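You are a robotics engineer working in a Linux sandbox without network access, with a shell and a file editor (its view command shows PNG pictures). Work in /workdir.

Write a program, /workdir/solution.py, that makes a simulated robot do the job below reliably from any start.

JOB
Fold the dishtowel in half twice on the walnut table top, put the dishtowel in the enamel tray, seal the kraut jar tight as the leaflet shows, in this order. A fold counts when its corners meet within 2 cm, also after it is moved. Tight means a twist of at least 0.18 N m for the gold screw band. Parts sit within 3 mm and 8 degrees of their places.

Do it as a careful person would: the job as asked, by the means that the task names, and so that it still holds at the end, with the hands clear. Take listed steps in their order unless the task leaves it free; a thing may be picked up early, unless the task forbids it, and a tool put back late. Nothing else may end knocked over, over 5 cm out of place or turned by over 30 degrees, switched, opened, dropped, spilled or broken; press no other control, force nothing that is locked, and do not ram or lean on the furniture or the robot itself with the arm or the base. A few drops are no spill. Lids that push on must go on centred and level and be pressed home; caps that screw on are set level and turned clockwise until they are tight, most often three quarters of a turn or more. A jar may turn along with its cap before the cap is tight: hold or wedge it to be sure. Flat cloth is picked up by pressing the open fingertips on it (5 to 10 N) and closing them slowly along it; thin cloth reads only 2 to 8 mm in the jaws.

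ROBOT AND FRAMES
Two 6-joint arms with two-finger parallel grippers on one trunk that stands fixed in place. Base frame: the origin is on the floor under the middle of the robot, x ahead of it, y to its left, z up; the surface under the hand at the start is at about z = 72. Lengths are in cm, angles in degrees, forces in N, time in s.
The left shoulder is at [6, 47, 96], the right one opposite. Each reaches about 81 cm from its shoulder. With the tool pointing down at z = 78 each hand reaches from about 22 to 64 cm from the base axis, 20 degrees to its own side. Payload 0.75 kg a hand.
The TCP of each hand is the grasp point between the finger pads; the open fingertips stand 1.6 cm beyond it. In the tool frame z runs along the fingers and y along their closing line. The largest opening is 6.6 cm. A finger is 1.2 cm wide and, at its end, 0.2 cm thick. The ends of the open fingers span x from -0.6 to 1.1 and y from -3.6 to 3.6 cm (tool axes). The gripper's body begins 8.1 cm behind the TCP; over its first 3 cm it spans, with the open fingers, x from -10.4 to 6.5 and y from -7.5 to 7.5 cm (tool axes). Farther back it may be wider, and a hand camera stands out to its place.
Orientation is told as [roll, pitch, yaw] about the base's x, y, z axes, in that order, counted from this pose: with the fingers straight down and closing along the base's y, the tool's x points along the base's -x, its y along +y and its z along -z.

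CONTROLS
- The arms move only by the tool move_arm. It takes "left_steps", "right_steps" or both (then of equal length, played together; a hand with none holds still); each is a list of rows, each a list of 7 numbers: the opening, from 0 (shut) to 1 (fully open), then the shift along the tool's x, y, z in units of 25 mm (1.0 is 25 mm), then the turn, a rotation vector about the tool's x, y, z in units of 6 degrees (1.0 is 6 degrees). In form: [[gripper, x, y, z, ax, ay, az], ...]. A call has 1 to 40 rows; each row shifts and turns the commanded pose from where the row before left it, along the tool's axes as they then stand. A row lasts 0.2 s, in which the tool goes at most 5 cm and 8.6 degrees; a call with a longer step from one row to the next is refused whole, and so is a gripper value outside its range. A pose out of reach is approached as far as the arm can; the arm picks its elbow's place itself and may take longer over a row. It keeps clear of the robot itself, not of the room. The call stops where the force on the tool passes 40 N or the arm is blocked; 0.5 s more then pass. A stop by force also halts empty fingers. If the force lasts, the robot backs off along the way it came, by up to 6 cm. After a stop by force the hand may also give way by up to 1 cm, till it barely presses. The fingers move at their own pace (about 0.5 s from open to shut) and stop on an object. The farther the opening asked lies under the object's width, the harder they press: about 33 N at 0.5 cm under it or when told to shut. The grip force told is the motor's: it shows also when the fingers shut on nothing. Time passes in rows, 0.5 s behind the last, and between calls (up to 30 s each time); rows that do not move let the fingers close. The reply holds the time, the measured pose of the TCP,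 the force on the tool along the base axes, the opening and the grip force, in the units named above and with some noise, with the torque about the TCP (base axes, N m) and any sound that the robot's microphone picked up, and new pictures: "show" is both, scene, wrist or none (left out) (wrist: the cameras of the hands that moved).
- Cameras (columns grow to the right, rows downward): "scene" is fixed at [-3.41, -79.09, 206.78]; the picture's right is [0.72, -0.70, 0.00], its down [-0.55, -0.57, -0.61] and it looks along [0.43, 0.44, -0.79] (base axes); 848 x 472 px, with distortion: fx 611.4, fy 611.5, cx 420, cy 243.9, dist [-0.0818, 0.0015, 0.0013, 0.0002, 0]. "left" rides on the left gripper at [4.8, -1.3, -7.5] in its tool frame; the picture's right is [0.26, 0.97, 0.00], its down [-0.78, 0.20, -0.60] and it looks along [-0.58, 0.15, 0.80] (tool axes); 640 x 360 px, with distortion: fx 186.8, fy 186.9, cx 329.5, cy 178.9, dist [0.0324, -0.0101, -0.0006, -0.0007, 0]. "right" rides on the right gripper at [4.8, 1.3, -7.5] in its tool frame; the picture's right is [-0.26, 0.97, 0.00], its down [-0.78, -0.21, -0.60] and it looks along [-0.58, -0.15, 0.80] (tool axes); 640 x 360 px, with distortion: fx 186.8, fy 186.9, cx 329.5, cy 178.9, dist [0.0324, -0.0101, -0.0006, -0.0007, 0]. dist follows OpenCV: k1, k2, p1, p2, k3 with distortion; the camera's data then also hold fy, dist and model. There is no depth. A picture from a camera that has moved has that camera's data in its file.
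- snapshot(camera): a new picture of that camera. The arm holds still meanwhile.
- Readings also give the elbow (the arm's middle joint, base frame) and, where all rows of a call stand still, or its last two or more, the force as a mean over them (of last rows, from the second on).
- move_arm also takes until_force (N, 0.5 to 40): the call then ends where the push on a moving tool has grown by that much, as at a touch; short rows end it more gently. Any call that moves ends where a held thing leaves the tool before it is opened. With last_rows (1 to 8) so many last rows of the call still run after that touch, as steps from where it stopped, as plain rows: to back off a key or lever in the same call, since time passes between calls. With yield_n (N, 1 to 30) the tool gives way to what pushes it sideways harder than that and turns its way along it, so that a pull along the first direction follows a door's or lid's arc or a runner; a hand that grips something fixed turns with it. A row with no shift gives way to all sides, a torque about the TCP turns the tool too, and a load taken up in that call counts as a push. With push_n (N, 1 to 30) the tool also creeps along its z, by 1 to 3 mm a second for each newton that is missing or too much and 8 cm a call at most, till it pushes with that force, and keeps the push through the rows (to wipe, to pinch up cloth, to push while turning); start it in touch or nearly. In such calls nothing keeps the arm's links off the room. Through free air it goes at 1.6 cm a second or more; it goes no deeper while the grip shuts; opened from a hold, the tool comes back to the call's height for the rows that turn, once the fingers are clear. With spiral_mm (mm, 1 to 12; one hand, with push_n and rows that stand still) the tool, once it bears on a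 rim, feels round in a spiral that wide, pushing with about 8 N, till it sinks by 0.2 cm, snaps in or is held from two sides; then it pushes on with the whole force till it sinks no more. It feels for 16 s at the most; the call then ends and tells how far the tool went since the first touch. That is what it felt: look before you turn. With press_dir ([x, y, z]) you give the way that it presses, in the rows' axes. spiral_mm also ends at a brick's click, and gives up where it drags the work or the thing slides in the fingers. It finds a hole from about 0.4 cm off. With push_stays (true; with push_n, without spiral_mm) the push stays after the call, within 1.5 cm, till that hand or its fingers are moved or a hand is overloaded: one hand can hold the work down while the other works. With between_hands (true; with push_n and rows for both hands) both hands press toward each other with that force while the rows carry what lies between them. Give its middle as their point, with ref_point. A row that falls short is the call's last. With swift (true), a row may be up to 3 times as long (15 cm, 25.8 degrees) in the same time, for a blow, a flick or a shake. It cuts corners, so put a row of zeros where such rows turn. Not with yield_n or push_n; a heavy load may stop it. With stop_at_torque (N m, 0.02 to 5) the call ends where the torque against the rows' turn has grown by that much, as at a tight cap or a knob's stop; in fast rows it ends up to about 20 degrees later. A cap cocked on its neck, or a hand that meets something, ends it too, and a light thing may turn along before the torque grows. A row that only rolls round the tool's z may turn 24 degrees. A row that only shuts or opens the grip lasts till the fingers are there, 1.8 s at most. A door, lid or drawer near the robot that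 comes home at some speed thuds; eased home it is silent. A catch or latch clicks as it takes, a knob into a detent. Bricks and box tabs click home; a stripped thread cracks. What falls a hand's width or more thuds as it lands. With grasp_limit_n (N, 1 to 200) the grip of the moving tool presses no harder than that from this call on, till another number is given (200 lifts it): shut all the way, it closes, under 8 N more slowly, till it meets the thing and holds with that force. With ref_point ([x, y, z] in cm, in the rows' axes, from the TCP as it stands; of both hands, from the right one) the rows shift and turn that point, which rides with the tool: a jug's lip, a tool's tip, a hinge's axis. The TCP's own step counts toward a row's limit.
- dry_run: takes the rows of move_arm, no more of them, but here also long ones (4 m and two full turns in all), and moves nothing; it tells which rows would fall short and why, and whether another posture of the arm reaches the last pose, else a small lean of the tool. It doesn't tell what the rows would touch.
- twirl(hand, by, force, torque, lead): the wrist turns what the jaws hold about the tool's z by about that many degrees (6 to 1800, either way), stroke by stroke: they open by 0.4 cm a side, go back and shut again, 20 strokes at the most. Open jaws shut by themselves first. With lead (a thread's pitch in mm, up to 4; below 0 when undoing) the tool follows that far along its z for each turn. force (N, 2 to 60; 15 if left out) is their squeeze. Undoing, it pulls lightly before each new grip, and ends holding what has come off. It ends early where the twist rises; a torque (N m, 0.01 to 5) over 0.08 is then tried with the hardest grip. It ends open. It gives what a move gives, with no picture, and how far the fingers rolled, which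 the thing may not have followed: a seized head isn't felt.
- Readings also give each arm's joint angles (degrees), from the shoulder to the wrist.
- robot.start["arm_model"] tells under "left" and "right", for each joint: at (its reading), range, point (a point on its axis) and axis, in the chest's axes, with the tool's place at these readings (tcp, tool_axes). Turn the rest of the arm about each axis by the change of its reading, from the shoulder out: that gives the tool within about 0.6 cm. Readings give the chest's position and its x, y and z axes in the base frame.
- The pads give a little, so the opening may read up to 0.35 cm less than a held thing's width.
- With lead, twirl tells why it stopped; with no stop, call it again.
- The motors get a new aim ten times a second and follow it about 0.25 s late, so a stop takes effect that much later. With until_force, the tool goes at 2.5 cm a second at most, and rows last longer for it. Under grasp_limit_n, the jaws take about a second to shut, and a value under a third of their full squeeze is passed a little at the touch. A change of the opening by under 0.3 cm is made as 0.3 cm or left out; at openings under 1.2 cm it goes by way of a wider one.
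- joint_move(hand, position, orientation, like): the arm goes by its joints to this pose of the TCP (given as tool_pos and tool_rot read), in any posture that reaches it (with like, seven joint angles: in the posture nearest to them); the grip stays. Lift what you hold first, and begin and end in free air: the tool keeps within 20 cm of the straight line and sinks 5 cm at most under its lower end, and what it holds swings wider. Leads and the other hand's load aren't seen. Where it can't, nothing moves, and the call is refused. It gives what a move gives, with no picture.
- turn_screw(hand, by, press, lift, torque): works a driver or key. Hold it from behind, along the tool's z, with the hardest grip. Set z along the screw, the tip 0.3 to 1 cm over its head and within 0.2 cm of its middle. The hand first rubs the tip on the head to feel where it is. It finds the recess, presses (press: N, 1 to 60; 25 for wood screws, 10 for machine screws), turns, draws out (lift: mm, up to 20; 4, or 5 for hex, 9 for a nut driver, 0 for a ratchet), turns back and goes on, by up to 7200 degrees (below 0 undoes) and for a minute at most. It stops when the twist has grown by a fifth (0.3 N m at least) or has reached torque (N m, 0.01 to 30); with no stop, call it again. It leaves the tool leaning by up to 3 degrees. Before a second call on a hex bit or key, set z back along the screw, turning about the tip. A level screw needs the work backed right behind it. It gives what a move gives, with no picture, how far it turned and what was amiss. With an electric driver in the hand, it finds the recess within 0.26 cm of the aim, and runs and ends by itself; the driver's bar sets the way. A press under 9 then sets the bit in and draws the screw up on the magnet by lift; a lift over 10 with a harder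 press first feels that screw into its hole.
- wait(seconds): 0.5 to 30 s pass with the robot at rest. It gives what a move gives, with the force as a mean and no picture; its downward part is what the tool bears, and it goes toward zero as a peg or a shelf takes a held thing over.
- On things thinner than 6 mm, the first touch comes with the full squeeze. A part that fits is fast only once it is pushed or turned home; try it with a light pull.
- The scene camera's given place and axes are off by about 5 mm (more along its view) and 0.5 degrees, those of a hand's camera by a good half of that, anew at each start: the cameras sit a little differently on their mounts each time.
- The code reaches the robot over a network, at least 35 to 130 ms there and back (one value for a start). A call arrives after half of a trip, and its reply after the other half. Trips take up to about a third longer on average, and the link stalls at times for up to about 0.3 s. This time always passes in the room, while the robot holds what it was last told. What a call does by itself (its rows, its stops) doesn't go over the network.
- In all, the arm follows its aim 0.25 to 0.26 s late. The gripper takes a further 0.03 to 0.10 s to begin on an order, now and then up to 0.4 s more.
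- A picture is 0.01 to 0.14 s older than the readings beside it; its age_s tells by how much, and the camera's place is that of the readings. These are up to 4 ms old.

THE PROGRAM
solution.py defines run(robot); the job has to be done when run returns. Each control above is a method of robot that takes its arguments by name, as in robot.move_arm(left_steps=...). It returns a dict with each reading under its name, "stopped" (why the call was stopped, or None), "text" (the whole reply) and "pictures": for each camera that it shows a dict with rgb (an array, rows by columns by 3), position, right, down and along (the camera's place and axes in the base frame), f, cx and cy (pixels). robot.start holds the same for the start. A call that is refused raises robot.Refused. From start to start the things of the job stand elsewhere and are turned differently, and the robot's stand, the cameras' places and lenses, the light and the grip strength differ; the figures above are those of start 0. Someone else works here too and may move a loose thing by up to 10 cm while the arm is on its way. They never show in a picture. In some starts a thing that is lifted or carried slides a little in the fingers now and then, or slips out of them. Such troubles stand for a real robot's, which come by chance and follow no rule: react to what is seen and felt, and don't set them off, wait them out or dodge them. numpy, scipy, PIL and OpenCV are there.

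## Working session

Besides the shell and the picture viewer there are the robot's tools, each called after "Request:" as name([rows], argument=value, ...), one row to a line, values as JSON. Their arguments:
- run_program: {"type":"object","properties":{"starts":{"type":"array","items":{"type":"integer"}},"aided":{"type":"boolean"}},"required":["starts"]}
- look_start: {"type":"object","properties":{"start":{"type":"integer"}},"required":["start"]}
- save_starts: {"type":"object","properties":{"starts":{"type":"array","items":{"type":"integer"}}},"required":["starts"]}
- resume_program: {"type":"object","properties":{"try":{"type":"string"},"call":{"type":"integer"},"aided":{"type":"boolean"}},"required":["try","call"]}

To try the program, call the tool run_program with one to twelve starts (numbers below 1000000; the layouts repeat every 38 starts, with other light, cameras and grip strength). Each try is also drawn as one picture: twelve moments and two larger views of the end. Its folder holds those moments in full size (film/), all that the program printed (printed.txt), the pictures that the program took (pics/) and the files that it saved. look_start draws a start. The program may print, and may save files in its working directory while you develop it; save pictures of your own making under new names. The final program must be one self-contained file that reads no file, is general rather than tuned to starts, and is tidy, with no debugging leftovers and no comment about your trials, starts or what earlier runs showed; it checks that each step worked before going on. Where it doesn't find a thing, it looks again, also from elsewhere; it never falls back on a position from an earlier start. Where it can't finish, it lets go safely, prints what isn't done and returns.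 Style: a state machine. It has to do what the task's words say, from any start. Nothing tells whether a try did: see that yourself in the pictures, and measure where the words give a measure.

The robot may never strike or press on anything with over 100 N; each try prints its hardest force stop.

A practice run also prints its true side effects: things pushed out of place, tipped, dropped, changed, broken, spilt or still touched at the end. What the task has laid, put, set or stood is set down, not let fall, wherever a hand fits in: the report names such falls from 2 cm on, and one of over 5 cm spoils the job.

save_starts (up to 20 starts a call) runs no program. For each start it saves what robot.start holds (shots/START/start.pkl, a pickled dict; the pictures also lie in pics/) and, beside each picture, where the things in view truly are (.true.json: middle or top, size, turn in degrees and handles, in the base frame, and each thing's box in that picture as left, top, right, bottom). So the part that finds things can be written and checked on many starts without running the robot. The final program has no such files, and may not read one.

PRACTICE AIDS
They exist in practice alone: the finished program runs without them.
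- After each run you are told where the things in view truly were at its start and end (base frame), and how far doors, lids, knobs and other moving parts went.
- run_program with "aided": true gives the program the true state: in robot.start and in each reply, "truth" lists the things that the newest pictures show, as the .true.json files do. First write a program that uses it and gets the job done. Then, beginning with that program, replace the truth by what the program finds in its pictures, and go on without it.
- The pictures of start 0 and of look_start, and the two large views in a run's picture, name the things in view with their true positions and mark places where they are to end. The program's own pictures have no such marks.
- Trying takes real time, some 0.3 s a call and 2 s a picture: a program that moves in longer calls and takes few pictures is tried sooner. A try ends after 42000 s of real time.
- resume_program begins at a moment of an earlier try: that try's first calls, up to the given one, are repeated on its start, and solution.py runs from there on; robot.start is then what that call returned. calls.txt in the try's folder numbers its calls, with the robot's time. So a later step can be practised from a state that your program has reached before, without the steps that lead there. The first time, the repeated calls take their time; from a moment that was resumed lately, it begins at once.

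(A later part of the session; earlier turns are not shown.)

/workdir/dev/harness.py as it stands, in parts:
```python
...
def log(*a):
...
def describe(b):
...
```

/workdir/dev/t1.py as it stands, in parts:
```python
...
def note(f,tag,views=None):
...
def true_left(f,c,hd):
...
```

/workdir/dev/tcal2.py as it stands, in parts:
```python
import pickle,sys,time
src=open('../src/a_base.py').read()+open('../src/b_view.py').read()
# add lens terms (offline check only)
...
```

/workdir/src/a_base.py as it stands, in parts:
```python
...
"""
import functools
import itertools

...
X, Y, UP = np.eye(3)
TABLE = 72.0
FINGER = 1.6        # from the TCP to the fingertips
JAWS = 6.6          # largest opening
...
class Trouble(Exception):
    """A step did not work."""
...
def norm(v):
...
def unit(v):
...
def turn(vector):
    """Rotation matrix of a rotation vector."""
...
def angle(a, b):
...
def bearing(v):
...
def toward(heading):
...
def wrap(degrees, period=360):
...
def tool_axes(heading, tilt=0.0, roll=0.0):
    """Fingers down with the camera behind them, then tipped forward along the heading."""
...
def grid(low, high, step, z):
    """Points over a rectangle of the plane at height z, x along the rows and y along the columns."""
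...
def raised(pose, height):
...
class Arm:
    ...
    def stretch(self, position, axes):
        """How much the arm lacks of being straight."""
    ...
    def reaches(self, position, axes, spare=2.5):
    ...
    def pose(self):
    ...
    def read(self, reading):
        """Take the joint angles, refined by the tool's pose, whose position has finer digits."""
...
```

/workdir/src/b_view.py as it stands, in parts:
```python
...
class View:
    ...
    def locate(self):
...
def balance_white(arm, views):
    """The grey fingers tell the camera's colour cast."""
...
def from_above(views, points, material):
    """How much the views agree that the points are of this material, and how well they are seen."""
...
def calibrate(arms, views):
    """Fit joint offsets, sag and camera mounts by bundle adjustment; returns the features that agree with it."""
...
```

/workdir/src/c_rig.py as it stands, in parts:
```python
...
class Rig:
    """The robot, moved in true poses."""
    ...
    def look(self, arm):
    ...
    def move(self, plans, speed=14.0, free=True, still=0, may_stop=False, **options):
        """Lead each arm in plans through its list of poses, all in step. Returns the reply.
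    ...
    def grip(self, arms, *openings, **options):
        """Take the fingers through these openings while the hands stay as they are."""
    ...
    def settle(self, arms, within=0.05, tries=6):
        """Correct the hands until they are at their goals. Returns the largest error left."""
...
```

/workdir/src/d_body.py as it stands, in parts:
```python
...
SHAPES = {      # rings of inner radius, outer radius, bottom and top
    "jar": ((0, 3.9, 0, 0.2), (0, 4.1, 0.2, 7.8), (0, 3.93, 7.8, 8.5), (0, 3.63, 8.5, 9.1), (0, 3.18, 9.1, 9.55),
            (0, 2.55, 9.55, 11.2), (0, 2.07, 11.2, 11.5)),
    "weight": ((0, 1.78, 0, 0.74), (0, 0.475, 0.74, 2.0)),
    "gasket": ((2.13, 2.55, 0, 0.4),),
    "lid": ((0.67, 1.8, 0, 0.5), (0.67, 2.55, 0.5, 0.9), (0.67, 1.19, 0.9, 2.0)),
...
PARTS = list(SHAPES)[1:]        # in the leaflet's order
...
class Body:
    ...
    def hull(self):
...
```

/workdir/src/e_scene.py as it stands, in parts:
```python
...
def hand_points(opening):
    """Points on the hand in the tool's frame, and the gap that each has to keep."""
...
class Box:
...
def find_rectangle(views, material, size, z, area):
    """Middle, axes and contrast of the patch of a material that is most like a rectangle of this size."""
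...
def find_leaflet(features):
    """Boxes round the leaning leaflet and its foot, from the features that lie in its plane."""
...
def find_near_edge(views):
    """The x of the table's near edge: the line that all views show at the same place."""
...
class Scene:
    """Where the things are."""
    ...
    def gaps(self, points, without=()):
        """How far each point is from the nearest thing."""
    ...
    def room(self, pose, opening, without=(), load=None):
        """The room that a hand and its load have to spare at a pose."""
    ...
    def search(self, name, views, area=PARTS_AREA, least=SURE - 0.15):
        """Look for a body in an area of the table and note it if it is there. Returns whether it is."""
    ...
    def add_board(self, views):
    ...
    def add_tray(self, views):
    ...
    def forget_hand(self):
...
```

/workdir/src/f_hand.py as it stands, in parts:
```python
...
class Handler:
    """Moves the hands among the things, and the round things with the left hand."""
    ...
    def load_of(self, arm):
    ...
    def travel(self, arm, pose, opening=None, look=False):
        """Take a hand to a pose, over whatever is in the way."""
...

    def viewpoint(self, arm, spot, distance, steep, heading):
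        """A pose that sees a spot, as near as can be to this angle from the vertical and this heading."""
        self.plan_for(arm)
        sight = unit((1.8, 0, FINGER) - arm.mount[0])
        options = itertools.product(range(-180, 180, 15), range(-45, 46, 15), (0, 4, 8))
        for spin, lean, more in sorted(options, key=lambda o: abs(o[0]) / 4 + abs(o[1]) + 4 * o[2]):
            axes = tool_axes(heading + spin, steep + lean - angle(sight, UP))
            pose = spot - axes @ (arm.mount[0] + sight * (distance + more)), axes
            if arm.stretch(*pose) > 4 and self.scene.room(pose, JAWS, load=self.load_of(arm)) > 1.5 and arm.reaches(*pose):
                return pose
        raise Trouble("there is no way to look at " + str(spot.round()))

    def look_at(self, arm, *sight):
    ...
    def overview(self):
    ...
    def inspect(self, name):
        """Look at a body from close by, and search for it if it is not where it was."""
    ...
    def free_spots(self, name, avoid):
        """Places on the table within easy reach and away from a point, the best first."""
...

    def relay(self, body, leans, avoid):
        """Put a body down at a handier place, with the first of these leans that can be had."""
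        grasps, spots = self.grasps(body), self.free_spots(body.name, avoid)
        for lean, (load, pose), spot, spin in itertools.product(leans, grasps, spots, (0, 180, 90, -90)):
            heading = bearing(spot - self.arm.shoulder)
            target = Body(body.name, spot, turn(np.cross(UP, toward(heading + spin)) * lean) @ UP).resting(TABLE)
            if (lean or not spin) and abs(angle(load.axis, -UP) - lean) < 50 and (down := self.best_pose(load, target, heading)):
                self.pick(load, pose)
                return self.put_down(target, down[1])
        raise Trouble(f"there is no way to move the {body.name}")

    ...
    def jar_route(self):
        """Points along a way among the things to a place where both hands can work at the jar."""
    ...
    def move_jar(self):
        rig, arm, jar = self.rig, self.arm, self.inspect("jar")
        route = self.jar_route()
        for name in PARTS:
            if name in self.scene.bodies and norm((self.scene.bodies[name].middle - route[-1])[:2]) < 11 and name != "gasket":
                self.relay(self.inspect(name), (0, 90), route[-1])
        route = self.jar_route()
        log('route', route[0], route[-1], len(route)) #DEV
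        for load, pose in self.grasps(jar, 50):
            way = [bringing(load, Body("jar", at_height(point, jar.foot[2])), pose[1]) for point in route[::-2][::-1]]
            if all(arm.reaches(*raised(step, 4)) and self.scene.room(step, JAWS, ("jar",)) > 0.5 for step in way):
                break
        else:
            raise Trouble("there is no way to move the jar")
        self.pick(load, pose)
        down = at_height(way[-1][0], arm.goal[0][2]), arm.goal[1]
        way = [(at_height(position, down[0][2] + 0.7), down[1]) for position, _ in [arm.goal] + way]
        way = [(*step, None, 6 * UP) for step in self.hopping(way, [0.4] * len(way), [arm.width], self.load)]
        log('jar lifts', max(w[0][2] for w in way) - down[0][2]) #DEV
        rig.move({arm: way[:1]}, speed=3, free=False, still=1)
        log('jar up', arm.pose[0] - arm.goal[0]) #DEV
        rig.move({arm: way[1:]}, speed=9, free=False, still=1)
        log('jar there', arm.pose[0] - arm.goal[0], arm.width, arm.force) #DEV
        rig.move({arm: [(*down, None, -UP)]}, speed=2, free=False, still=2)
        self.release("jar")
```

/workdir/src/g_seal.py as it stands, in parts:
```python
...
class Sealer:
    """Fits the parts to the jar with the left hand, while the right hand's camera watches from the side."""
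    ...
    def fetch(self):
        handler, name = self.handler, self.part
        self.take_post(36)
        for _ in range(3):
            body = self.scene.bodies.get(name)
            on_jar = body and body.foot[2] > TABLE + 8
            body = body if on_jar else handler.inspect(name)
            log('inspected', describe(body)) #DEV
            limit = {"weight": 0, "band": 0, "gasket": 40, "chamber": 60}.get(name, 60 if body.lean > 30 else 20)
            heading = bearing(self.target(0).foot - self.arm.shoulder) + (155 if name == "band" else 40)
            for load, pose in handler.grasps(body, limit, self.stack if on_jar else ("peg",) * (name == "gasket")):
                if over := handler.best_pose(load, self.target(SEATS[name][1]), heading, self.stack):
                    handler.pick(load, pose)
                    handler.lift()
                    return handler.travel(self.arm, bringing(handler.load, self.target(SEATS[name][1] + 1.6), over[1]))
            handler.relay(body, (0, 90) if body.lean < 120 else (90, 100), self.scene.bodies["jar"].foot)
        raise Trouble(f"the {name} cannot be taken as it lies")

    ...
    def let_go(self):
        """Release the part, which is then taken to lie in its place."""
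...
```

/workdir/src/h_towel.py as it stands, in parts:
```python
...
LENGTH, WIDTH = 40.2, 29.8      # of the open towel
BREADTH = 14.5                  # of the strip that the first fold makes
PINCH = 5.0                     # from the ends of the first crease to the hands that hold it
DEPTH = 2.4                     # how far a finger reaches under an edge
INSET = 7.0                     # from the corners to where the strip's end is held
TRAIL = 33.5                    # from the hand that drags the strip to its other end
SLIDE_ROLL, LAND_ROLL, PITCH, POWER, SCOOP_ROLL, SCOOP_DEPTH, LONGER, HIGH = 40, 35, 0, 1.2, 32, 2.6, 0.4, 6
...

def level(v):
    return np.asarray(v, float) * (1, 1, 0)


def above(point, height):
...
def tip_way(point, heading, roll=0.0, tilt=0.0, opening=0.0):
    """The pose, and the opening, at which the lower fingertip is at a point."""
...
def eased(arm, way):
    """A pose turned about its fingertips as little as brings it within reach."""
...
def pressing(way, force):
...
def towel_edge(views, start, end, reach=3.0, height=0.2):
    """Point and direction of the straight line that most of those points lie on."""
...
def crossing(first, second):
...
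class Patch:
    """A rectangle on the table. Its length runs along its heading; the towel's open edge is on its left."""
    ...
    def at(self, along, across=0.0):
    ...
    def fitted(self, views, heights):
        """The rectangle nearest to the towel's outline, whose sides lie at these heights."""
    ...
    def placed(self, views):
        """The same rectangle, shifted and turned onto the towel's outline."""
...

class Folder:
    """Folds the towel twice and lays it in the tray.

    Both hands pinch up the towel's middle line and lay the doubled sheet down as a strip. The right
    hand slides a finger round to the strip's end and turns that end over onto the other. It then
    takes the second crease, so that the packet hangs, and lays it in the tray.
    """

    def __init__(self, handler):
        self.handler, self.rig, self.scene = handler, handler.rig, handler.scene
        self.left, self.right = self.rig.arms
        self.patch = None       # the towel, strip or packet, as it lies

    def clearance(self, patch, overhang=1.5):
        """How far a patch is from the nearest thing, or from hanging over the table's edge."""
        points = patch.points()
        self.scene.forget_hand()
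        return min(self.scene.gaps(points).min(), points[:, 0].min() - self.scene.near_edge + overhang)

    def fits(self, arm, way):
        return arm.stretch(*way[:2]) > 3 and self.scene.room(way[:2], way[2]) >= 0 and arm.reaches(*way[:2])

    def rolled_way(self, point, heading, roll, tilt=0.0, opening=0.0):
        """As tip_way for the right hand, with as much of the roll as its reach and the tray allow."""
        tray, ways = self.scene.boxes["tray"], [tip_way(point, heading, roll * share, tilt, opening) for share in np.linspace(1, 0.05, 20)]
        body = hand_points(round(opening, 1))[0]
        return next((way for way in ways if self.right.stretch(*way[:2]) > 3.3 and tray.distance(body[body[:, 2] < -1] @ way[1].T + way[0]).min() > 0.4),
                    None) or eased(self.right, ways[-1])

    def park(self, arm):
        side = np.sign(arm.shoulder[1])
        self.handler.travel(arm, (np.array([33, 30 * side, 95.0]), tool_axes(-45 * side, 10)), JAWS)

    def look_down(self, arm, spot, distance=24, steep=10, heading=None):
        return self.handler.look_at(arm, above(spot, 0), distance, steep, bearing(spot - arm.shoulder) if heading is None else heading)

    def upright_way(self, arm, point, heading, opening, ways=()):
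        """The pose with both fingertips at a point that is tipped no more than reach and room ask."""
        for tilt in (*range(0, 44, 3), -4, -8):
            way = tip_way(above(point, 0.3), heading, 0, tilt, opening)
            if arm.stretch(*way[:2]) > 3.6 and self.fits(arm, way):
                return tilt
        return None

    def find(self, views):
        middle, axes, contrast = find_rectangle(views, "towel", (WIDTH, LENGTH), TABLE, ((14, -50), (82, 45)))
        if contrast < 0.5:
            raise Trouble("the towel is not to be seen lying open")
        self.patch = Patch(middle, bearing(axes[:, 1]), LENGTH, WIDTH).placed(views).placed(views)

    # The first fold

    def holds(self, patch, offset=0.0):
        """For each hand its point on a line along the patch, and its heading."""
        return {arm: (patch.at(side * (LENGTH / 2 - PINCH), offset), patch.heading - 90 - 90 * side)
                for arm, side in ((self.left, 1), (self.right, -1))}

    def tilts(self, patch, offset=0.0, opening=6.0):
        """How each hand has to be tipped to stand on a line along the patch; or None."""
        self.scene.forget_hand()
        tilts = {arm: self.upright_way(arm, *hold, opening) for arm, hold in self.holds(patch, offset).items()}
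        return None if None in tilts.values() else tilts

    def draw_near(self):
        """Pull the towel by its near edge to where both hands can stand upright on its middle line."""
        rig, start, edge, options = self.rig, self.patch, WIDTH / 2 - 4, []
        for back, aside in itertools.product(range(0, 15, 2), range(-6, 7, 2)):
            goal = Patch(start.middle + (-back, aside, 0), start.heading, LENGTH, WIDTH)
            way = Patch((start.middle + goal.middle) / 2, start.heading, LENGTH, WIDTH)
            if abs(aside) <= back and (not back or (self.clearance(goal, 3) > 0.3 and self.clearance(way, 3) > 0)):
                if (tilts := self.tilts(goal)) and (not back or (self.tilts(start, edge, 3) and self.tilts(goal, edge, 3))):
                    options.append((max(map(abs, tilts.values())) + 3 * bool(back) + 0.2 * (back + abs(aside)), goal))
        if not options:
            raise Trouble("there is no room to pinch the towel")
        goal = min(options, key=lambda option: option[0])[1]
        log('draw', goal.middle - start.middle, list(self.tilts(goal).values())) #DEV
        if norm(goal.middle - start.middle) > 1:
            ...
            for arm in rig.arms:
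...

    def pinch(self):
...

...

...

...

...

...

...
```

```bash
cd /workdir; python3 - <<'E'
p='src/h_towel.py'; s=open(p).read()
a=s.index('INSET = 7.0'); b=s.index('def level')
s=s[:a]+'''INSET = 5.5                     # from the corners to where the strip's end is held
TRAIL = 33.5                    # from the hand that drags the strip to its other end
SLIDE_ROLL, LAND_ROLL, SCOOP_ROLL = 46, 35, 42
ROUND_THE_CORNER = ((11.1, 2.2, 0), (12.1, 2.2, 5), (11.7, 2, 30), (11.1, 1.8, 55), (10.3, 1.8, 75), (9.3, 1.8, 87))
LONGER, HIGH, OVER, BACK = 0.5, 6, 3.0, 0.8


'''.replace("((11.1, 2.2, 0), (12.1","((12.1")+s[b:]
a=s.index('class Folder'); 
s=s[:a]+'''class Folder:
    """Folds the towel twice and lays it in the tray.

    Both hands pinch up the towel's middle line and lay the doubled sheet down as a strip. The right
    hand slides a finger round to the strip's end and turns that end over onto the other. It then
    takes the packet by the second crease and draws it over the tray's rim.
    """

    def __init__(self, handler):
        self.handler, self.rig, self.scene = handler, handler.rig, handler.scene
        self.left, self.right = self.rig.arms
        self.patch = None                           # the towel, strip or packet, as it lies
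        self.near = self.strip = self.laid = None   # where the towel, the strip and the packet are to lie
        self.tipped = {}                            # the tilts of the hands on the first crease
        self.inset = INSET

    def clearance(self, patch, overhang=1.5):
        """How far a patch is from the nearest thing, or from hanging over the table's edge."""
        points = patch.points()
        self.scene.forget_hand()
        return min(self.scene.gaps(points).min(), points[:, 0].min() - self.scene.near_edge + overhang)

    def fits(self, arm, way):
        return arm.stretch(*way[:2]) > 3 and self.scene.room(way[:2], way[2]) >= 0 and arm.reaches(*way[:2])

    def rolled_way(self, point, heading, roll, opening=0.0):
        """As tip_way for the right hand, with as much of the roll as its reach and the tray allow."""
        ways = [tip_way(point, heading, roll * share, 0, opening) for share in np.linspace(1, 0.05, 20)]
        body = hand_points(round(opening, 1))[0]
        body = body[body[:, 2] < -1]
        for way in ways:
            if self.right.stretch(*way[:2]) > 3.3 and self.scene.boxes["tray"].distance(body @ way[1].T + way[0]).min() > 0.4:
                return way
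        return eased(self.right, ways[-1])

    def least_tilt(self, arm, point, heading, opening):
        """How far a hand has to be tipped, for reach and room, with both fingertips at a point; or None."""
        for tilt in (*range(0, 44, 3), -4, -8):
            way = tip_way(above(point, 0.3), heading, 0, tilt, opening)
            if arm.stretch(*way[:2]) > 3.6 and self.fits(arm, way):
                return tilt
        return None

    def look_down(self, arm, spot, distance=24, steep=10, heading=None):
        return self.handler.look_at(arm, above(spot, 0), distance, steep, bearing(spot - arm.shoulder) if heading is None else heading)

    def find(self, views):
        middle, axes, contrast = find_rectangle(views, "towel", (WIDTH, LENGTH), TABLE, ((14, -50), (82, 45)))
        if contrast < 0.5:
            raise Trouble("the towel is not to be seen lying open")
        self.patch = Patch(middle, bearing(axes[:, 1]), LENGTH, WIDTH).placed(views).placed(views)

    # Planning the folds

    def holds(self, patch, offset=0.0):
        """For each hand its point on a line along the patch, and its heading."""
        return {arm: (patch.at(side * (LENGTH / 2 - PINCH), offset), patch.heading - 90 - 90 * side)
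                for arm, side in ((self.left, 1), (self.right, -1))}

    def tilts(self, patch, offset=0.0, opening=6.0):
        """How each hand has to be tipped to stand on a line along the patch; or None."""
        self.scene.forget_hand()
        tilts = {arm: self.least_tilt(arm, *hold, opening) for arm, hold in self.holds(patch, offset).items()}
        return None if None in tilts.values() else tilts

    def pinch_place(self):
        """Where the towel is best pulled to, for both hands to stand upright on its middle line; or None."""
        start, options = self.patch, []
        for back, aside in itertools.product(range(0, 15, 2), range(-6, 7, 2)):
            goal, way = (Patch(start.middle + share * np.array([-back, aside, 0]), start.heading, LENGTH, WIDTH) for share in (1, 0.5))
            if abs(aside) <= back and (not back or (self.clearance(goal, 3) > 0.3 and self.clearance(way, 3) > 0)):
                if (tilts := self.tilts(goal)) and (not back or (self.tilts(start, HEM, 3) and self.tilts(goal, HEM, 3))):
                    options.append((max(map(abs, tilts.values())) + 3 * bool(back) + 0.2 * (back + abs(aside)), goal))
                    if options[0][0] == 0:
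                        break
        return min(options, key=lambda option: option[0], default=(0, None))[1]

    def landing_roll(self, end, heading):
        """How far the right hand can roll over where it lays one end of the strip on the other."""
        ways = {roll: tip_way(above(end - DEPTH * toward(heading), 1.0), heading - 90, -roll) for roll in range(LAND_ROLL, 0, -3)}
        return next((roll for roll, way in ways.items() if self.right.stretch(*way[:2]) > 3.5), -20)

    def second_place(self, strip):
        """Cost and place for the strip's left end during the second fold: near the right hand, off the tray."""
        options = []
        for drag in range(2, 26, 2):
            end = strip.at(LENGTH / 2 - drag)
            gap = self.scene.boxes["tray"].distance(Patch(end - 20 * strip.along, strip.heading, 1, BREADTH).points()).min()
            if gap < 1:
                break
            options.append((LAND_ROLL - self.landing_roll(end, strip.heading) + 6 * (gap < 6) + 0.1 * drag, end))
        return min(options, key=lambda option: option[0], default=(99, None))

    def strip_place(self, towel):
        """Where the first fold is best laid; or None."""
        options = []
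        for x, y, heading in itertools.product(np.arange(31, 50, 1.5), np.arange(-7, 7.1, 1), (82, 90, 98)):
            strip = Patch((x, towel.middle[1] + y, 0), heading, LENGTH + 1.4, BREADTH + 1)
            if (gap := self.clearance(strip)) > 0.4:
                cost = 8 * max(2.5 - gap, 0) + 0.4 * abs(x - 35.5) + 0.5 * abs(y) + 0.2 * abs(heading - 90)
                options.append((cost + self.second_place(strip)[0], Patch(strip.middle, heading, LENGTH, BREADTH)))
        for _, strip in sorted(options, key=lambda option: option[0]):
            ends = [tip_way(above(strip.at(1.8 - LENGTH / 2, BREADTH / 2 - inset), 0.4), strip.heading - 90, 33, 0, opening)
                    for inset, opening in ((INSET, 0), (INSET, JAWS), (BREADTH - 5, JAWS))]
            if all(self.fits(self.right, way) for way in ends):
                return strip
        return None

    def plan(self):
        """Choose the places for the first fold. Returns whether there is room for it."""
        self.near = self.pinch_place()
        self.strip = self.near and self.strip_place(self.near)
        if self.strip: log('plan', (self.near.middle - self.patch.middle)[:2], list(self.tilts(self.near).values()), self.strip.middle[:2], self.strip.heading, round(self.clearance(self.strip), 1), round(self.second_place(self.strip)[0])) #DEV
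        return bool(self.strip)

    # The first fold

    def draw_near(self):
        """Pull the towel by its near edge to where it is to be pinched."""
        if norm(self.near.middle - self.patch.middle) < 1:
            return
        first, last = ({arm: [eased(arm, tip_way(above(point, height), heading, 0, self.tilts(patch, HEM, 3)[arm], 3)) for height in (7, 0.3)]
                        for arm, (point, heading) in self.holds(patch, HEM).items()} for patch in (self.patch, self.near))
        for arm in self.rig.arms:
            self.handler.travel(arm, first[arm][0][:2], 3)
        self.rig.move({arm: [first[arm][1], pressing(first[arm][1], 6), pressing(last[arm][1], 6), last[arm][1], last[arm][0]]
                       for arm in self.rig.arms}, speed=6, free=False)
        self.patch = self.near

    def pinch(self):
        """Pinch up the towel's middle line near both its ends."""
        rig, self.tipped = self.rig, self.tilts(self.patch)

        def way(arm, height, opening=6.0):
            point, heading = self.holds(self.patch, 0.2)[arm]
            return eased(arm, tip_way(above(point, height), heading, 0, self.tipped[arm], opening))

        self.patch = self.patch.placed([self.handler.travel(arm, way(arm, 14)[:2], 6.0, look=True) for arm in rig.arms])
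        self.tipped = self.tilts(self.patch) or self.tipped
        note(self, 'flat') #DEV
        rig.move({arm: [way(arm, 6), way(arm, 3)] for arm in rig.arms}, still=1)
        rig.settle(rig.arms, 0.2, 2)
        empty = rig.arms
        for force in (13, 18, 22):
            rig.move({arm: [way(arm, 0.2), pressing(way(arm, 0.2), force)] for arm in empty}, speed=5, free=False, still=1, may_stop=True)
            rig.grip(empty, 4.5, 3, 1.5, 0, 0, grasp_limit_n=200)
            if rig.stopped:
                rig.grip(empty, 0, 0)
            rig.move({arm: [way(arm, 0.2, 0), way(arm, 1.4, 0)] for arm in empty}, speed=6, free=False, still=1, may_stop=True)
            empty = [arm for arm in rig.arms if arm.width < 0.1]
            if not empty:
                return
            rig.grip(empty, 6.0, 6.0)
        raise Trouble("the towel does not come up in the fingers")

    def crease_ways(self, middle, heading, height, roll=0.0):
        """For both hands the pose that holds the first crease over a line."""
        line = Patch(middle, heading, 0, 0)
        return {arm: eased(arm, tip_way(above(point + 0.35 * unit(point - line.middle), height), facing,
                                        roll * np.sign(arm.shoulder[1]), self.tipped[arm]))
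                for arm, (point, facing) in self.holds(line).items()}

    def move_both(self, stages, **options):
        self.rig.move({arm: [stage[arm] for stage in stages] for arm in self.rig.arms}, free=False, **options)
        if min(arm.width for arm in self.rig.arms) < 0.1:
            raise Trouble("the towel has slipped out")

    def lay_strip(self):
        """Lift the pinched line till the sheet hangs doubled, and lay the sheet down away from the robot."""
        start, strip, hang = self.patch, self.strip, WIDTH / 2 - 2
        way, turning = strip.at(0, BREADTH / 2 + 3.6) - start.middle, strip.heading - start.heading
        self.move_both([self.crease_ways(start.middle, start.heading, height) for height in (4, hang / 2, hang + 2)], speed=9)
        self.move_both([self.crease_ways(start.middle + way * share, start.heading + turning * share, hang + height, -10 * share)
                        for share, height in ((0.2, 4), (0.7, 4), (1, 2))], speed=10, still=3)
        self.move_both([self.crease_ways(strip.at(0, BREADTH / 2 - inset), strip.heading, height, roll) for inset, height, roll
                        in ((-3.6, hang + 1.2, -10), (-0.6, hang - 1.8, -10), (3.4, hang - 4.5, 0), (11.3, 3, 0), (13.3, 0.8, 0))], speed=8)
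        self.patch = strip
        note(self, 'laid') #DEV

    # The second fold

    def under_way(self, inset, depth, swung, opening=JAWS, height=0.4):
        """The right hand with a finger under the strip, this far from its open edge and from its right end."""
        point = self.patch.at(depth - LENGTH / 2, BREADTH / 2 - inset)
        return self.rolled_way(above(point, height), self.patch.heading - swung, SLIDE_ROLL, opening)

    def corner_inset(self, view):
        """How far the strip's corner is to the side of the lower fingertip."""
        tip, offsets = view.tool[0] + view.tool[1] @ (0, -view.width / 2, FINGER), grid((-6, 0), (6, 10), 0.1, 0)
        towel, seen = from_above([view], above(tip, 1.5) + offsets @ turn(UP * self.patch.heading).T, "towel")
        cloth = offsets[ndimage.binary_opening((towel > 0.5) & (seen > 0.02), iterations=3)]
        if len(cloth) < 400:
            raise Trouble("the strip's end is not at the fingers")
        log('corner', cloth[np.argmax(cloth @ (-0.8, 1, 0))][:2]) #DEV
        return cloth[np.argmax(cloth @ (-0.8, 1, 0)), 1]

    def get_under(self):
        """Open the right hand on the first crease so that one finger stays under it."""
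        self.rig.move({self.right: [self.under_way(13.3, PINCH - 0.35, 0, 0)]}, speed=8, free=False)
        self.rig.move({self.right: [self.under_way(13.3, PINCH - 0.35, 0)]}, speed=6, free=False, still=2, may_stop=True)
        log('roll', round(angle(self.right.goal[1][:, 2], -UP))) #DEV

    def get_under_again(self):
        self.handler.travel(self.right, self.under_way(17, PINCH, 0, height=3)[:2], JAWS)
        self.rig.move({self.right: [self.under_way(inset, PINCH, 0, height=0.3) for inset in (17, 13)]}, speed=4, free=False, may_stop=True)

    def take_end(self):
        """Work the finger that is under the crease round to the strip's end, and grip there."""
        rig, left, right, inset = self.rig, self.left, self.right, INSET
        rig.move({right: [self.under_way(*ROUND_THE_CORNER[0])]}, speed=5, free=False)
        rig.move({right: [self.under_way(*step) for step in ROUND_THE_CORNER[1:]]}, speed=7, free=False)
        rig.move({right: [self.under_way(inset + 1, 1.8, 90), self.under_way(inset, DEPTH, 90)]}, speed=5, free=False)
        while (seen := self.corner_inset(rig.look(right))) > 5.4 and inset > 1.5:
            inset -= seen - 4.5
            rig.move({right: [self.under_way(inset, DEPTH, 90)]}, speed=4, free=False, still=1)
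        self.inset = seen - 0.25
        note(self, 'slid') #DEV
        rig.move({right: [self.under_way(inset, DEPTH, 90, JAWS * share) for share in (0.66, 0.33, 0)]},
                 speed=3, free=False, still=3, may_stop=True)
        if rig.stopped:
            rig.grip([right], 0, 0)
        if right.width < 0.15:
            raise Trouble("the strip's end is not in the fingers")
        rig.grip([left], 1.5, 3)
        rig.move({left: [raised(left.goal, 1.5), eased(left, raised(left.goal, 4)), eased(left, (*raised(left.goal, 8), JAWS))]}, speed=10)
        note(self, 'gripped') #DEV

    def left_end(self, end):
        """The corner at the strip's left end, as the left hand's camera finds it near a point."""
        along, across = self.patch.along, self.patch.across
        corner = end + across * BREADTH / 2
        for distance, steep in ((22, 30), (28, 15)):
            views = [self.look_down(self.left, end - 2 * along + 3 * across, distance, steep, -70)]
            with contextlib.suppress(Trouble):
                return crossing(towel_edge(views, corner - 1.5 * along, corner - 13 * along, 4),
                                towel_edge(views, corner - 12 * across, corner - 1.5 * across, 5))
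        raise Trouble("the strip's left end is not to be seen")

    def turn_over(self):
        """Drag the strip toward the right hand, then lay the held end on the other."""
        rig, arm, strip = self.rig, self.right, self.patch
        start, end = level(arm.goal[0] + FINGER * arm.goal[1][:, 2]), self.second_place(strip)[1]
        far = start + strip.along * ((end - start) @ strip.along - TRAIL)
        rig.move({arm: [tip_way(above(point, height), strip.heading - 90, roll) for point, height, roll
                        in ((start + 2 * strip.along, 6, 30), ((start + far) / 2 + 2 * strip.along, 12, 28), (far, 15, 25))]},
                 speed=10, free=False)
        corner = self.left_end(end)
        note(self, 'dragged'); true_left(self, corner, strip.heading) #DEV
        self.handler.park(self.left)
        target = corner - (0.65 - LONGER + DEPTH) * strip.along - (self.inset + 0.4) * strip.across
        heading = bearing(target - far)
        along, flap = toward(heading), LENGTH / 2 - DEPTH - 1
        log('landing', target, heading, self.landing_roll(target + DEPTH * along, heading)) #DEV

        def way(share):
            point = above(target - along * flap * (1 - share), 1.0 + (flap - 0.6) * (1 - share ** 1.2) ** (1 / 1.2))
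            return self.rolled_way(point, heading - 90, -min(LAND_ROLL, 75 * share))

        rig.move({arm: [tip_way(above(target - along * (flap + 7), flap + 0.8), heading - 90, 15)] + [way(share) for share in (0, 0.15, 0.3, 0.45)]},
                 speed=9, free=False)
        rig.move({arm: [way(share) for share in (0.6, 0.75, 0.87, 0.95, 1)]}, speed=7, free=False, still=1)
        note(self, 'landed', rig.look(arm)) #DEV
        if arm.width < 0.1:
            raise Trouble("the strip's end has slipped out")
        rig.move({arm: [self.rolled_way(above(target + along * out, height), heading - 90, -LAND_ROLL * share, opening)
                        for out, height, share, opening in ((0, 1, 1, 1.2), (0, 1, 1, 2.5), (DEPTH + 0.7, 1.2, 1, 2.5), (DEPTH + 1, 7, 0.5, JAWS))]},
                 speed=5, free=False)
        self.patch = Patch(corner - 10 * along - toward(heading + 90) * BREADTH / 2, heading, LENGTH / 2, BREADTH)

    def find_packet(self, floor=0.0):
        """Measure the packet, near where it should be."""
        packet, views = self.patch, []
        for distance, spin in ((22, 0), (28, 45)):
            views.append(self.look_down(self.right, packet.at(-3, 2), distance, 10, bearing(packet.middle - self.right.shoulder) + spin))
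            note(self, 'packet') #DEV
            if spin:
                middle, axes, _ = find_rectangle(views, "towel", (LENGTH / 2, BREADTH), TABLE + 0.6, (packet.middle - 30, packet.middle + 30))
                packet = Patch(middle, packet.heading + wrap(bearing(axes[:, 0]) - packet.heading, 180), LENGTH / 2, BREADTH)
            with contextlib.suppress(Trouble):
                self.patch = packet.fitted(views, np.add((1, 0.3, 0.3, 1.2), floor))
                note(self, 'fitted') #DEV
                return self.patch
        raise Trouble("the folded towel is not to be seen")

    # Into the tray

    def scoop_way(self, packet, depth, height=0.3, opening=6.0):
        """The right hand with a finger this far under the second crease."""
        return self.rolled_way(above(packet.at(depth - packet.length / 2), height), packet.heading - 90, SCOOP_ROLL, opening)

    def shove_tilt(self, packet):
        return self.least_tilt(self.right, packet.at(-2), packet.heading - 90, 5.0)

    def tray_way(self, along, height, roll, opening=0.0, skew=0.0):
        """The right hand on the line of the packet's place in the tray, counted from where it lays the crease."""
        point = self.laid.at(SCOOP - self.laid.length / 2 + along)
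        return self.rolled_way(above(point, height), self.laid.heading + skew - 90, roll, opening)

    def plan_entry(self):
        """A place beside the tray from which the packet can be drawn in, and its place in the tray."""
        tray, packet, options = self.scene.boxes["tray"], self.patch, []
        side, trail = bearing(tray.axes[:, 1] * np.sign(tray.axes[1, 1])), packet.length / 2 - SCOOP
        self.scene.forget_hand()
        for (swung, aside), skew in itertools.product(((0, 0), (0, 1.5), (0, 3), (70, 0), (80, 0), (90, 0)), (0, 10, 20, 30, 40)):
            laid = Patch(tray.middle + aside * toward(side + 90), side + swung, packet.length, BREADTH)
            heading = laid.heading + skew * np.sign(90 - laid.heading)
            for away in range(26, 38):
                stage = Patch(laid.at(away - trail) + trail * toward(heading), heading, packet.length, packet.breadth)
                start = tip_way(above(stage.at(-2.8 - stage.length / 2), 0.3), heading - 90, SCOOP_ROLL - 6, 0, 6.0)
                if (gap := self.clearance(stage, 2)) > 0.5 and self.scene.room(start[:2], 6.0) >= 0:
                    cost = norm(stage.middle - packet.middle) + 0.2 * abs(heading - packet.heading) + SKEW_COST * skew
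                    options.append((cost + 3 * max(3 - gap, 0) + (aside - 1.5) ** 2 / 2, stage, laid))
                    break
        for _, stage, laid in sorted(options, key=lambda option: option[0]):
            if self.fits(self.right, self.scoop_way(stage, SCOOP)) and self.shove_tilt(stage) in range(-8, 30):
                return stage, laid
        raise Trouble("there is no room for the packet beside the tray")

    def shove(self, goal):
        """Press on the packet and slide it to another place."""
        rig, arm, packet = self.rig, self.right, self.patch
        tilt = max(self.shove_tilt(patch) or 0 for patch in (packet, goal))
        first, last = ([eased(arm, tip_way(above(patch.at(-2), height), patch.heading - 90, 0, tilt, 5.0)) for height in (7, 0.5)]
                       for patch in (packet, goal))
        log('shove', (goal.middle - packet.middle)[:2].round(), round(goal.heading - packet.heading), tilt) #DEV
        self.handler.travel(arm, first[0][:2], 5.0)
        rig.move({arm: [first[1], pressing(first[1], 7), pressing(last[1], 7), last[1], last[0]]}, speed=6, free=False)
        self.patch = goal

    def bring_beside_tray(self):
        stage, self.laid = self.plan_entry()
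        for _ in range(3):
            if norm(stage.middle - self.patch.middle) + 0.2 * abs(stage.heading - self.patch.heading) < 2:
                break
            self.shove(stage)
            self.find_packet()

    def scoop(self):
        rig, arm, packet = self.rig, self.right, self.patch
        self.handler.travel(arm, self.scoop_way(packet, -1.8, 3)[:2], 6.0)
        rig.move({arm: [self.scoop_way(packet, -1.8)]}, speed=4, still=1)
        rig.settle([arm], 0.1, 3)
        rig.move({arm: [self.scoop_way(packet, SCOOP)]}, speed=4, free=False, still=1, may_stop=True)
        rig.move({arm: [self.scoop_way(packet, SCOOP, 0.4, opening) for opening in (4.8, 3.6, 2.4, 1.2, 0)]},
                 speed=2, free=False, still=3, may_stop=True)
        if rig.stopped:
            rig.grip([arm], 0, 0)
        note(self, 'taken', rig.look(arm)) #DEV
        if arm.width < 0.2:
            raise Trouble("the packet is not in the fingers")

    def drag_in(self):
        """Draw the packet by its crease over the tray's rim until its corners are down, and let go."""
        rig, arm, packet, laid = self.rig, self.right, self.patch, self.laid
        away, skew = (packet.at(-packet.length / 2) - laid.at(-laid.length / 2)) @ laid.along, packet.heading - laid.heading
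        log('tray', round(laid.heading), round(away), round(skew), round(angle(arm.goal[1][:, 2], -UP))) #DEV
        rig.move({arm: [self.scoop_way(packet, SCOOP, 3, 0)]
                  + [self.tray_way(along, HIGH, 35, 0, skew * np.exp((along - away) / 10)) for along in np.linspace(away - 2, 8.4, 4)]},
                 speed=6, free=False)
        note(self, 'hanging') #DEV
        rig.move({arm: [self.tray_way(*step) for step in ((0, 4.5, 30), (-OVER, 4.2, 25))]}, speed=6, free=False)
        note(self, 'over') #DEV
        rig.move({arm: [self.tray_way(*step) for step in ((-BACK - 0.7, 3, 18), (-BACK, 1.8, 12))]}, speed=5, free=False, still=1)
        self.patch = laid
        rig.move({arm: [self.tray_way(*step) for step in
                        ((-BACK, 1.8, 12, 1.5), (-BACK, 1.8, 12, 3.5), (-BACK - 1.3, 3.5, 25, 3.5), (-BACK - 3, 5, 25, 3.5), (-BACK - 3, 9, 10, JAWS))]},
                 speed=6, free=False)

    def in_tray(self):
        tray = self.scene.boxes["tray"]
        return bool(np.all(np.abs((self.patch.points() - tray.middle) @ tray.axes)[:, :2] < tray.half[:2] + 1.5))
'''
s=s.replace("TRAIL = 33.5 ","HEM = WIDTH / 2 - 4             # from the open towel's middle line to where it is pulled by\nSCOOP = 2.6                     # how far a finger reaches under the second crease\nTRAIL = 33.5 ").replace("LONGER, HIGH, OVER, BACK = 0.5, 6, 3.0, 0.8","LONGER, HIGH, OVER, BACK, SKEW_COST = 0.5, 6, 3.0, 0.8, 0.6")
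open(p,'w').write(s)

p='src/a_base.py'; s=open(p).read()
s=s.replace("import functools\n","import collections\nimport contextlib\nimport functools\n"); open(p,'w').write(s)
p='src/f_hand.py'; s=open(p).read()
s=s.replace('''    def viewpoint(self''','''    def park(self, arm):
        side = np.sign(arm.shoulder[1])
        self.travel(arm, (np.array([33, 30 * side, 95.0]), tool_axes(-45 * side, 10)), None if self.load_of(arm) else JAWS)

    def viewpoint(self''')
s=s.replace('''    def relay(self, body, leans, avoid):
        """Put a body down at a handier place, with the first of these leans that can be had."""
        grasps, spots = self.grasps(body), self.free_spots(body.name, avoid)
''','''    def relay(self, body, avoid):
        """Put a body down at a handier place away from a point, as upright as can be had."""
        grasps, spots = self.grasps(body), self.free_spots(body.name, avoid)
        leans = (0, 90) if body.lean < 120 else (90, 100)
''').replace("self.relay(self.inspect(name), (0, 90), route[-1])","self.relay(self.inspect(name), route[-1])")
open(p,'w').write(s)
p='src/g_seal.py'; s=open(p).read()
s=s.replace('''handler.relay(body, (0, 90) if body.lean < 120 else (90, 100), self.scene.bodies["jar"].foot)''','''handler.relay(body, self.scene.bodies["jar"].foot)''')
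open(p,'w').write(s)
E
cat > src/i_job.py <<'E'


# ---------------------------------------------------------------- the state machine

TASKS = ["fold the dishtowel once", "fold it a second time", "lay it in the tray", "seal the jar"]
MOST_TROUBLES = 5       # for one state of the towel's work, or for one part of the jar


class Job:
    """Each state is a method that returns the next state. A state that meets trouble is followed by its remedy."""

    def __init__(self, robot):
        self.rig, self.scene = Rig(robot), Scene()
        self.handler = Handler(self.rig, self.scene)
        self.folder, self.sealer = Folder(self.handler), Sealer(self.handler)
        self.views, self.undone, self.afresh = [], list(TASKS), False
        self.remedies = {
            self.survey: self.survey, self.find_parts: self.find_parts,
            self.find_towel: self.look_for_towel, self.look_for_towel: self.look_for_towel,
            self.make_room: self.drop_and_make_room, self.drop_and_make_room: self.drop_and_make_room,
            self.fold_once: self.look_for_towel, self.take_end: self.take_end_again, self.take_end_again: self.take_end_again,
            self.check_packet: self.check_packet, self.stage_packet: self.check_packet, self.lay_in_tray: self.check_packet,
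            self.check_tray: self.check_tray, self.place_jar: self.place_jar, self.locate_jar: self.locate_jar,
            self.fetch: self.regain_part, self.line_up: self.regain_part, self.insert: self.regain_part,
            self.regain_part: self.regain_part, self.screw: self.leave_band, self.finish: self.fetch,
            self.withdraw: self.withdraw,
        }

    def run(self):
        state, troubles = self.survey, collections.Counter()
        while state:
            log('STATE', state.__name__) #DEV
            try:
                state = state()
            except (Trouble, np.linalg.LinAlgError, self.rig.robot.Refused) as trouble:
                print(f"{state.__name__}: {trouble}")
                log('TROUBLE', state.__name__, trouble) #DEV
                step = len(self.undone), len(self.sealer.stack)
                troubles[step] += 1
                if state == self.give_up:
                    break
                state = self.remedies.get(state, self.give_up) if troubles[step] <= MOST_TROUBLES else self.give_up
                state = on_trouble(self, state) #DEV
        print("Not done: " + "; ".join(self.undone) if self.undone else "The job is done.")

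    def done(self, task):
        self.undone = [other for other in self.undone if other != TASKS[task]]

    def free_hand(self, arm):
        """Open a hand that is at the towel, and raise it."""
        self.rig.grip([arm], JAWS, JAWS)
        if arm.pose[0][2] < TABLE + 12:
            self.rig.move({arm: [eased(arm, raised(arm.pose, 8))]}, speed=8, free=False, may_stop=True)

    # Looking round

    def survey(self):
        self.views += survey(self.rig)
        features = calibrate(self.rig.arms, self.views)
        for arm in self.rig.arms:
            balance_white(arm, self.views)
            arm.goal = arm.pose
        self.scene.near_edge = find_near_edge(self.views)
        self.scene.boxes |= find_leaflet(features)
        self.scene.add_tray(self.views)
        return self.find_parts

    def find_parts(self):
        self.handler.park(self.rig.right)
        views = self.handler.overview()
        for name in SHAPES:
            if not self.scene.search(name, views):
                self.scene.search(name, views + self.views)
            log(describe(self.scene.bodies[name]) if name in self.scene.bodies else 'MISSING ' + name) #DEV
        self.scene.add_board(views)
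        if "jar" not in self.scene.bodies:
            raise Trouble("the jar is not to be seen")
        return self.find_towel

    def find_towel(self):
        self.folder.find(self.views)
        return self.make_room

    def look_for_towel(self):
        self.views = []
        for arm in self.rig.arms:
            self.free_hand(arm)
        for arm, side in zip(self.rig.arms, (1, -1)):
            self.views += [self.folder.look_down(arm, np.array([x, 12 * side, 0]), 28) for x in (36, 54)]
            self.handler.park(arm)
        return self.find_towel

    # The towel

    def make_room(self):
        """Move the nearest part away for as long as one is on the towel or the folding has no room."""
        towel, bodies = self.folder.patch, self.scene.bodies
        area = Box(above(towel.middle, 0), (LENGTH, WIDTH, 0), turn(UP * towel.heading))
        gap, name = min((area.distance(bodies[name].hull()).min(), name) for name in PARTS if name in bodies)
        if gap > 1.0 and self.folder.plan():
            return self.fold_once
        if gap > 7:
            raise Trouble("there is no room to fold the towel")
        log('clearing', name, round(gap, 1)) #DEV
        self.handler.park(self.rig.right)
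        self.scene.boxes["towel"] = Box(area.middle - 8 * X, (LENGTH + 4, WIDTH + 20, 0), area.axes)
        try:
            self.handler.relay(self.handler.inspect(name), self.handler.jar_route()[-1])
        finally:
            del self.scene.boxes["towel"]
        return self.make_room

    def drop_and_make_room(self):
        self.handler.set_aside()
        return self.make_room

    def fold_once(self):
        self.folder.draw_near()
        self.folder.pinch()
        self.folder.lay_strip()
        self.done(0)
        return self.take_end

    def take_end(self):
        self.folder.get_under()
        self.folder.take_end()
        return self.fold_again

    def take_end_again(self):
        self.free_hand(self.rig.right)
        self.folder.get_under_again()
        self.folder.take_end()
        return self.fold_again

    def fold_again(self):
        self.folder.turn_over()
        return self.check_packet

    def check_packet(self):
        if self.rig.right.opening < JAWS or self.rig.right.pose[0][2] < TABLE + 5:
            self.free_hand(self.rig.right)
        packet = self.folder.find_packet()
        if abs(packet.length - LENGTH / 2) < 2.5 and abs(packet.breadth - BREADTH) < 2.5:
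            self.done(1)
        return self.check_tray if self.folder.in_tray() else self.stage_packet

    def stage_packet(self):
        self.folder.bring_beside_tray()
        return self.lay_in_tray

    def lay_in_tray(self):
        self.folder.scoop()
        self.folder.drag_in()
        return self.check_tray

    def check_tray(self):
        self.folder.find_packet(0.4)
        if self.folder.in_tray():
            self.done(2)
        self.handler.park(self.rig.right)
        return self.place_jar

    # The jar

    def place_jar(self):
        self.handler.set_aside()
        self.handler.move_jar()
        return self.locate_jar

    def locate_jar(self):
        self.sealer.locate()
        return self.fetch

    def fetch(self):
        self.afresh = False
        self.sealer.fetch()
        return self.line_up

    def line_up(self):
        self.sealer.line_up(self.afresh)
        return self.insert

    def insert(self):
        self.sealer.insert()
        if self.sealer.part == "band":
            return self.screw
        self.sealer.let_go()
        return self.finish

    def regain_part(self):
        """Lift the part for a new try, or find out where it has gone."""
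        if not self.handler.load:
            return self.fetch
        if self.handler.holds():
            self.sealer.back_off()
            self.afresh = True
            return self.line_up
        return self.finish if self.sealer.lose() else self.fetch

    def screw(self):
        return self.finish if self.sealer.screw() else self.screw

    def leave_band(self):
        if self.handler.load:
            self.sealer.let_go()
        return self.screw

    def finish(self):
        self.sealer.finish()
        if len(self.sealer.stack) < len(SHAPES):
            return self.fetch
        self.done(3)
        return self.withdraw

    # The end

    def withdraw(self):
        for arm in self.rig.arms:
            self.handler.park(arm)

    def give_up(self):
        with contextlib.suppress(Trouble):
            self.handler.set_aside()
        for arm in self.rig.arms:
            self.free_hand(arm)


def run(robot):
    Job(robot).run()
E
grep -n "def calibrate" -A12 src/b_view.py; grep -n "def balance_white" -A14 src/b_view.py
```

```text
208:def calibrate(arms, views):
209-    """Fit joint offsets, sag and camera mounts by bundle adjustment; returns the features that agree with it."""
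210-    seen_in, feature, local, colours = feature_tracks(views)
211-    mounts = [arm.mount for arm in arms]
212-    expected = np.tile(np.r_[np.zeros(12), 0.003, 0.002, 0.03], len(arms))
213-    spread = np.tile(np.r_[1, 1, 1, 2.5, 2.5, 2.5, [0.35] * 6, 0.001, 0.001, 0.01], len(arms))
214-
215-    def cameras(values):
216-        for arm, mount, v in zip(arms, mounts, values.reshape(len(arms), -1)):
217-            arm.offsets, arm.sag = v[:6], np.array([0, v[12], v[13], v[14], v[14], 0])
218-            arm.mount = mount[0] + v[6:9], turn(v[9:12]) @ mount[1]
219-        poses = [view.arm.camera_pose(view.q) for view in views]
220-        return np.array([p[0] for p in poses]), np.array([p[1] for p in poses])
148:def balance_white(arm, views):
149-    """The grey fingers tell the camera's colour cast."""
150-    pixels = np.vstack([view.rgb[view.open == 0][::7] for view in views if view.arm is arm]).astype(float)
151-    pixels = pixels[(pixels.min(1) > 40) & (pixels.max(1) < 235)]
152-    cast = np.median(pixels / pixels[:, 1:2], 0) / [1.01, 1, 0.98]
153-    arm.white = cast / cast.max()
154-
155-
156-def from_above(views, points, material):
157-    """How much the views agree that the points are of this material, and how well they are seen."""
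158-    total, seen = np.zeros((2,) + points.shape[:-1])
159-    for view in views:
160-        pixels, reach = view.project(points), view.eye - points
161-        weight = view.shows(pixels) * np.maximum(unit(reach)[..., 2], 0) ** 2 * 20 / norm(reach)
162-        total += weight * view.sample(pixels, view.likeness(material))
```

```bash
cd /workdir; ls -la src; grep -n "def set_aside\|def holds\|def back_off\|def lose\|def park" src/*.py; tail -5 src/i_job.py; cat dev/mockd.py | head -30
```

```text
total 144
drwxr-xr-x 2 agent agent  4096 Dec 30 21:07 .
drwxr-xr-x 9 agent agent  4096 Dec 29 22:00 ..
-rw-r--r-- 1 agent agent 13869 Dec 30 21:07 a_base.py
-rw-r--r-- 1 agent agent 14239 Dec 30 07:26 b_view.py
-rw-r--r-- 1 agent agent  5378 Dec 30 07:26 c_rig.py
-rw-r--r-- 1 agent agent 11693 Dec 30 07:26 d_body.py
-rw-r--r-- 1 agent agent  7765 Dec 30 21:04 e_scene.py
-rw-r--r-- 1 agent agent 15488 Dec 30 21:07 f_hand.py
-rw-r--r-- 1 agent agent 14412 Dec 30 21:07 g_seal.py
-rw-r--r-- 1 agent agent 28928 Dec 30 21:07 h_towel.py
-rw-r--r-- 1 agent agent  8272 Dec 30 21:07 i_job.py
src/f_hand.py:73:    def park(self, arm):
src/h_towel.py:173:    def holds(self, patch, offset=0.0):
            self.free_hand(arm)


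def run(robot):
    Job(robot).run()
import sys; sys.argv,arg=sys.argv[:1],sys.argv[1]
from mock import *
def move_arm(s,show=None,**k):
    moved=[a for a in s.arms if a.name+'_steps' in k]; n=len(k[moved[0].name+'_steps'])
    for i in range(n):
        for a in moved:
            row=k[a.name+'_steps'][i]; p,R=a.command; a.command=p+R@np.array(row[1:4])*2.5,R@turn(np.array(row[4:])*6); q=a.inverse(*a.command,a.q); a.q=q; a.width=max(row[0]*JAWS,.3)
            if np.any(q<a.limits[:,0])or np.any(q>a.limits[:,1]) or norm(a.forward(q)[0]-a.command[0])>.1: s.bad.append((len(S.TAP.log),a.name,q.round(),a.command[0].round()))
            P=hand_points(1.)[0]; P=P[P[:,2]<-6]@a.command[1].T+a.command[0]; low=P[P[:,2]<83]
            if len(low) and low[:,0].min()<s.near[0]: s.near=(float(low[:,0].min().round(1)),len(S.TAP.log))
            if P[:,2].min()<s.low[0]: s.low=(float(P[:,2].min().round(1)),len(S.TAP.log))
        sc=Scene(); sc.boxes={}; sc.mind_hand(s.arms[0].command); P=hand_points(1.)[0]@s.arms[1].command[1].T+s.arms[1].command[0]; g=sc.gaps(P).min()+1.5
        if g<s.minroom[0]: s.minroom=(float(round(g,1)),len(S.TAP.log))
    for a in moved: b=getattr(S.TAP.rig,a.name); a.q=b.joints_for(*b.goal,a.q)
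    s.t+=.2*n+.6; r=s.reply([a.name for a in moved] if show else ()); return r
Fake.move_arm=move_arm
def setT(C,H): t=S.TAP.T['dishtowel']; t['own_corners']=np.array(C).tolist(); t['corners']=np.array(H).tolist()
def cl(tag,rig):
    L,R=rig.arms; m=(S.tip(L)+S.tip(R))/2; v=unit(S.flat(S.tip(L)-S.tip(R))); n=np.cross(v,UP)*(-1 if S.PLAN[S.START][0]=='slide' else 1); P=lambda *xy:[S.up(m+n*x+v*y,.1) for x,y in xy]
    if tag=='laid': setT(P((12.4,20),(12.4,-20),(12.4,-20),(12.4,20)),P((12.5,20),(12.5,-20),(-1.9,-20),(-1.9,20)))
    S.log(tag,[a.pose[0].round() for a in rig.arms])
def rel(tag):
    e,n=S.TAP.e,S.TAP.n; p=S.up(S.tip(S.TAP.rig.right),.1); ins=S.PLAN[S.START][2]; m=None
    if tag=='dragged': m=p+e*30.6+n*ins
    if tag=='hanging' and S.tip(S.TAP.rig.right)[2]>102: m=p+n*ins-e*3
    if tag=='hanging' and S.tip(S.TAP.rig.right)[2]<102: m=p+e*9.7+n*7.2
    if m is not None: setT([m]*4,[m-e*20-n*14.5]*4)
    S.log(tag,S.TAP.rig.right.pose[0].round(),angle(S.TAP.rig.right.pose[1][:,2],-UP).round())
S.cl=cl; S.rel=rel
for n in eval(arg):
```

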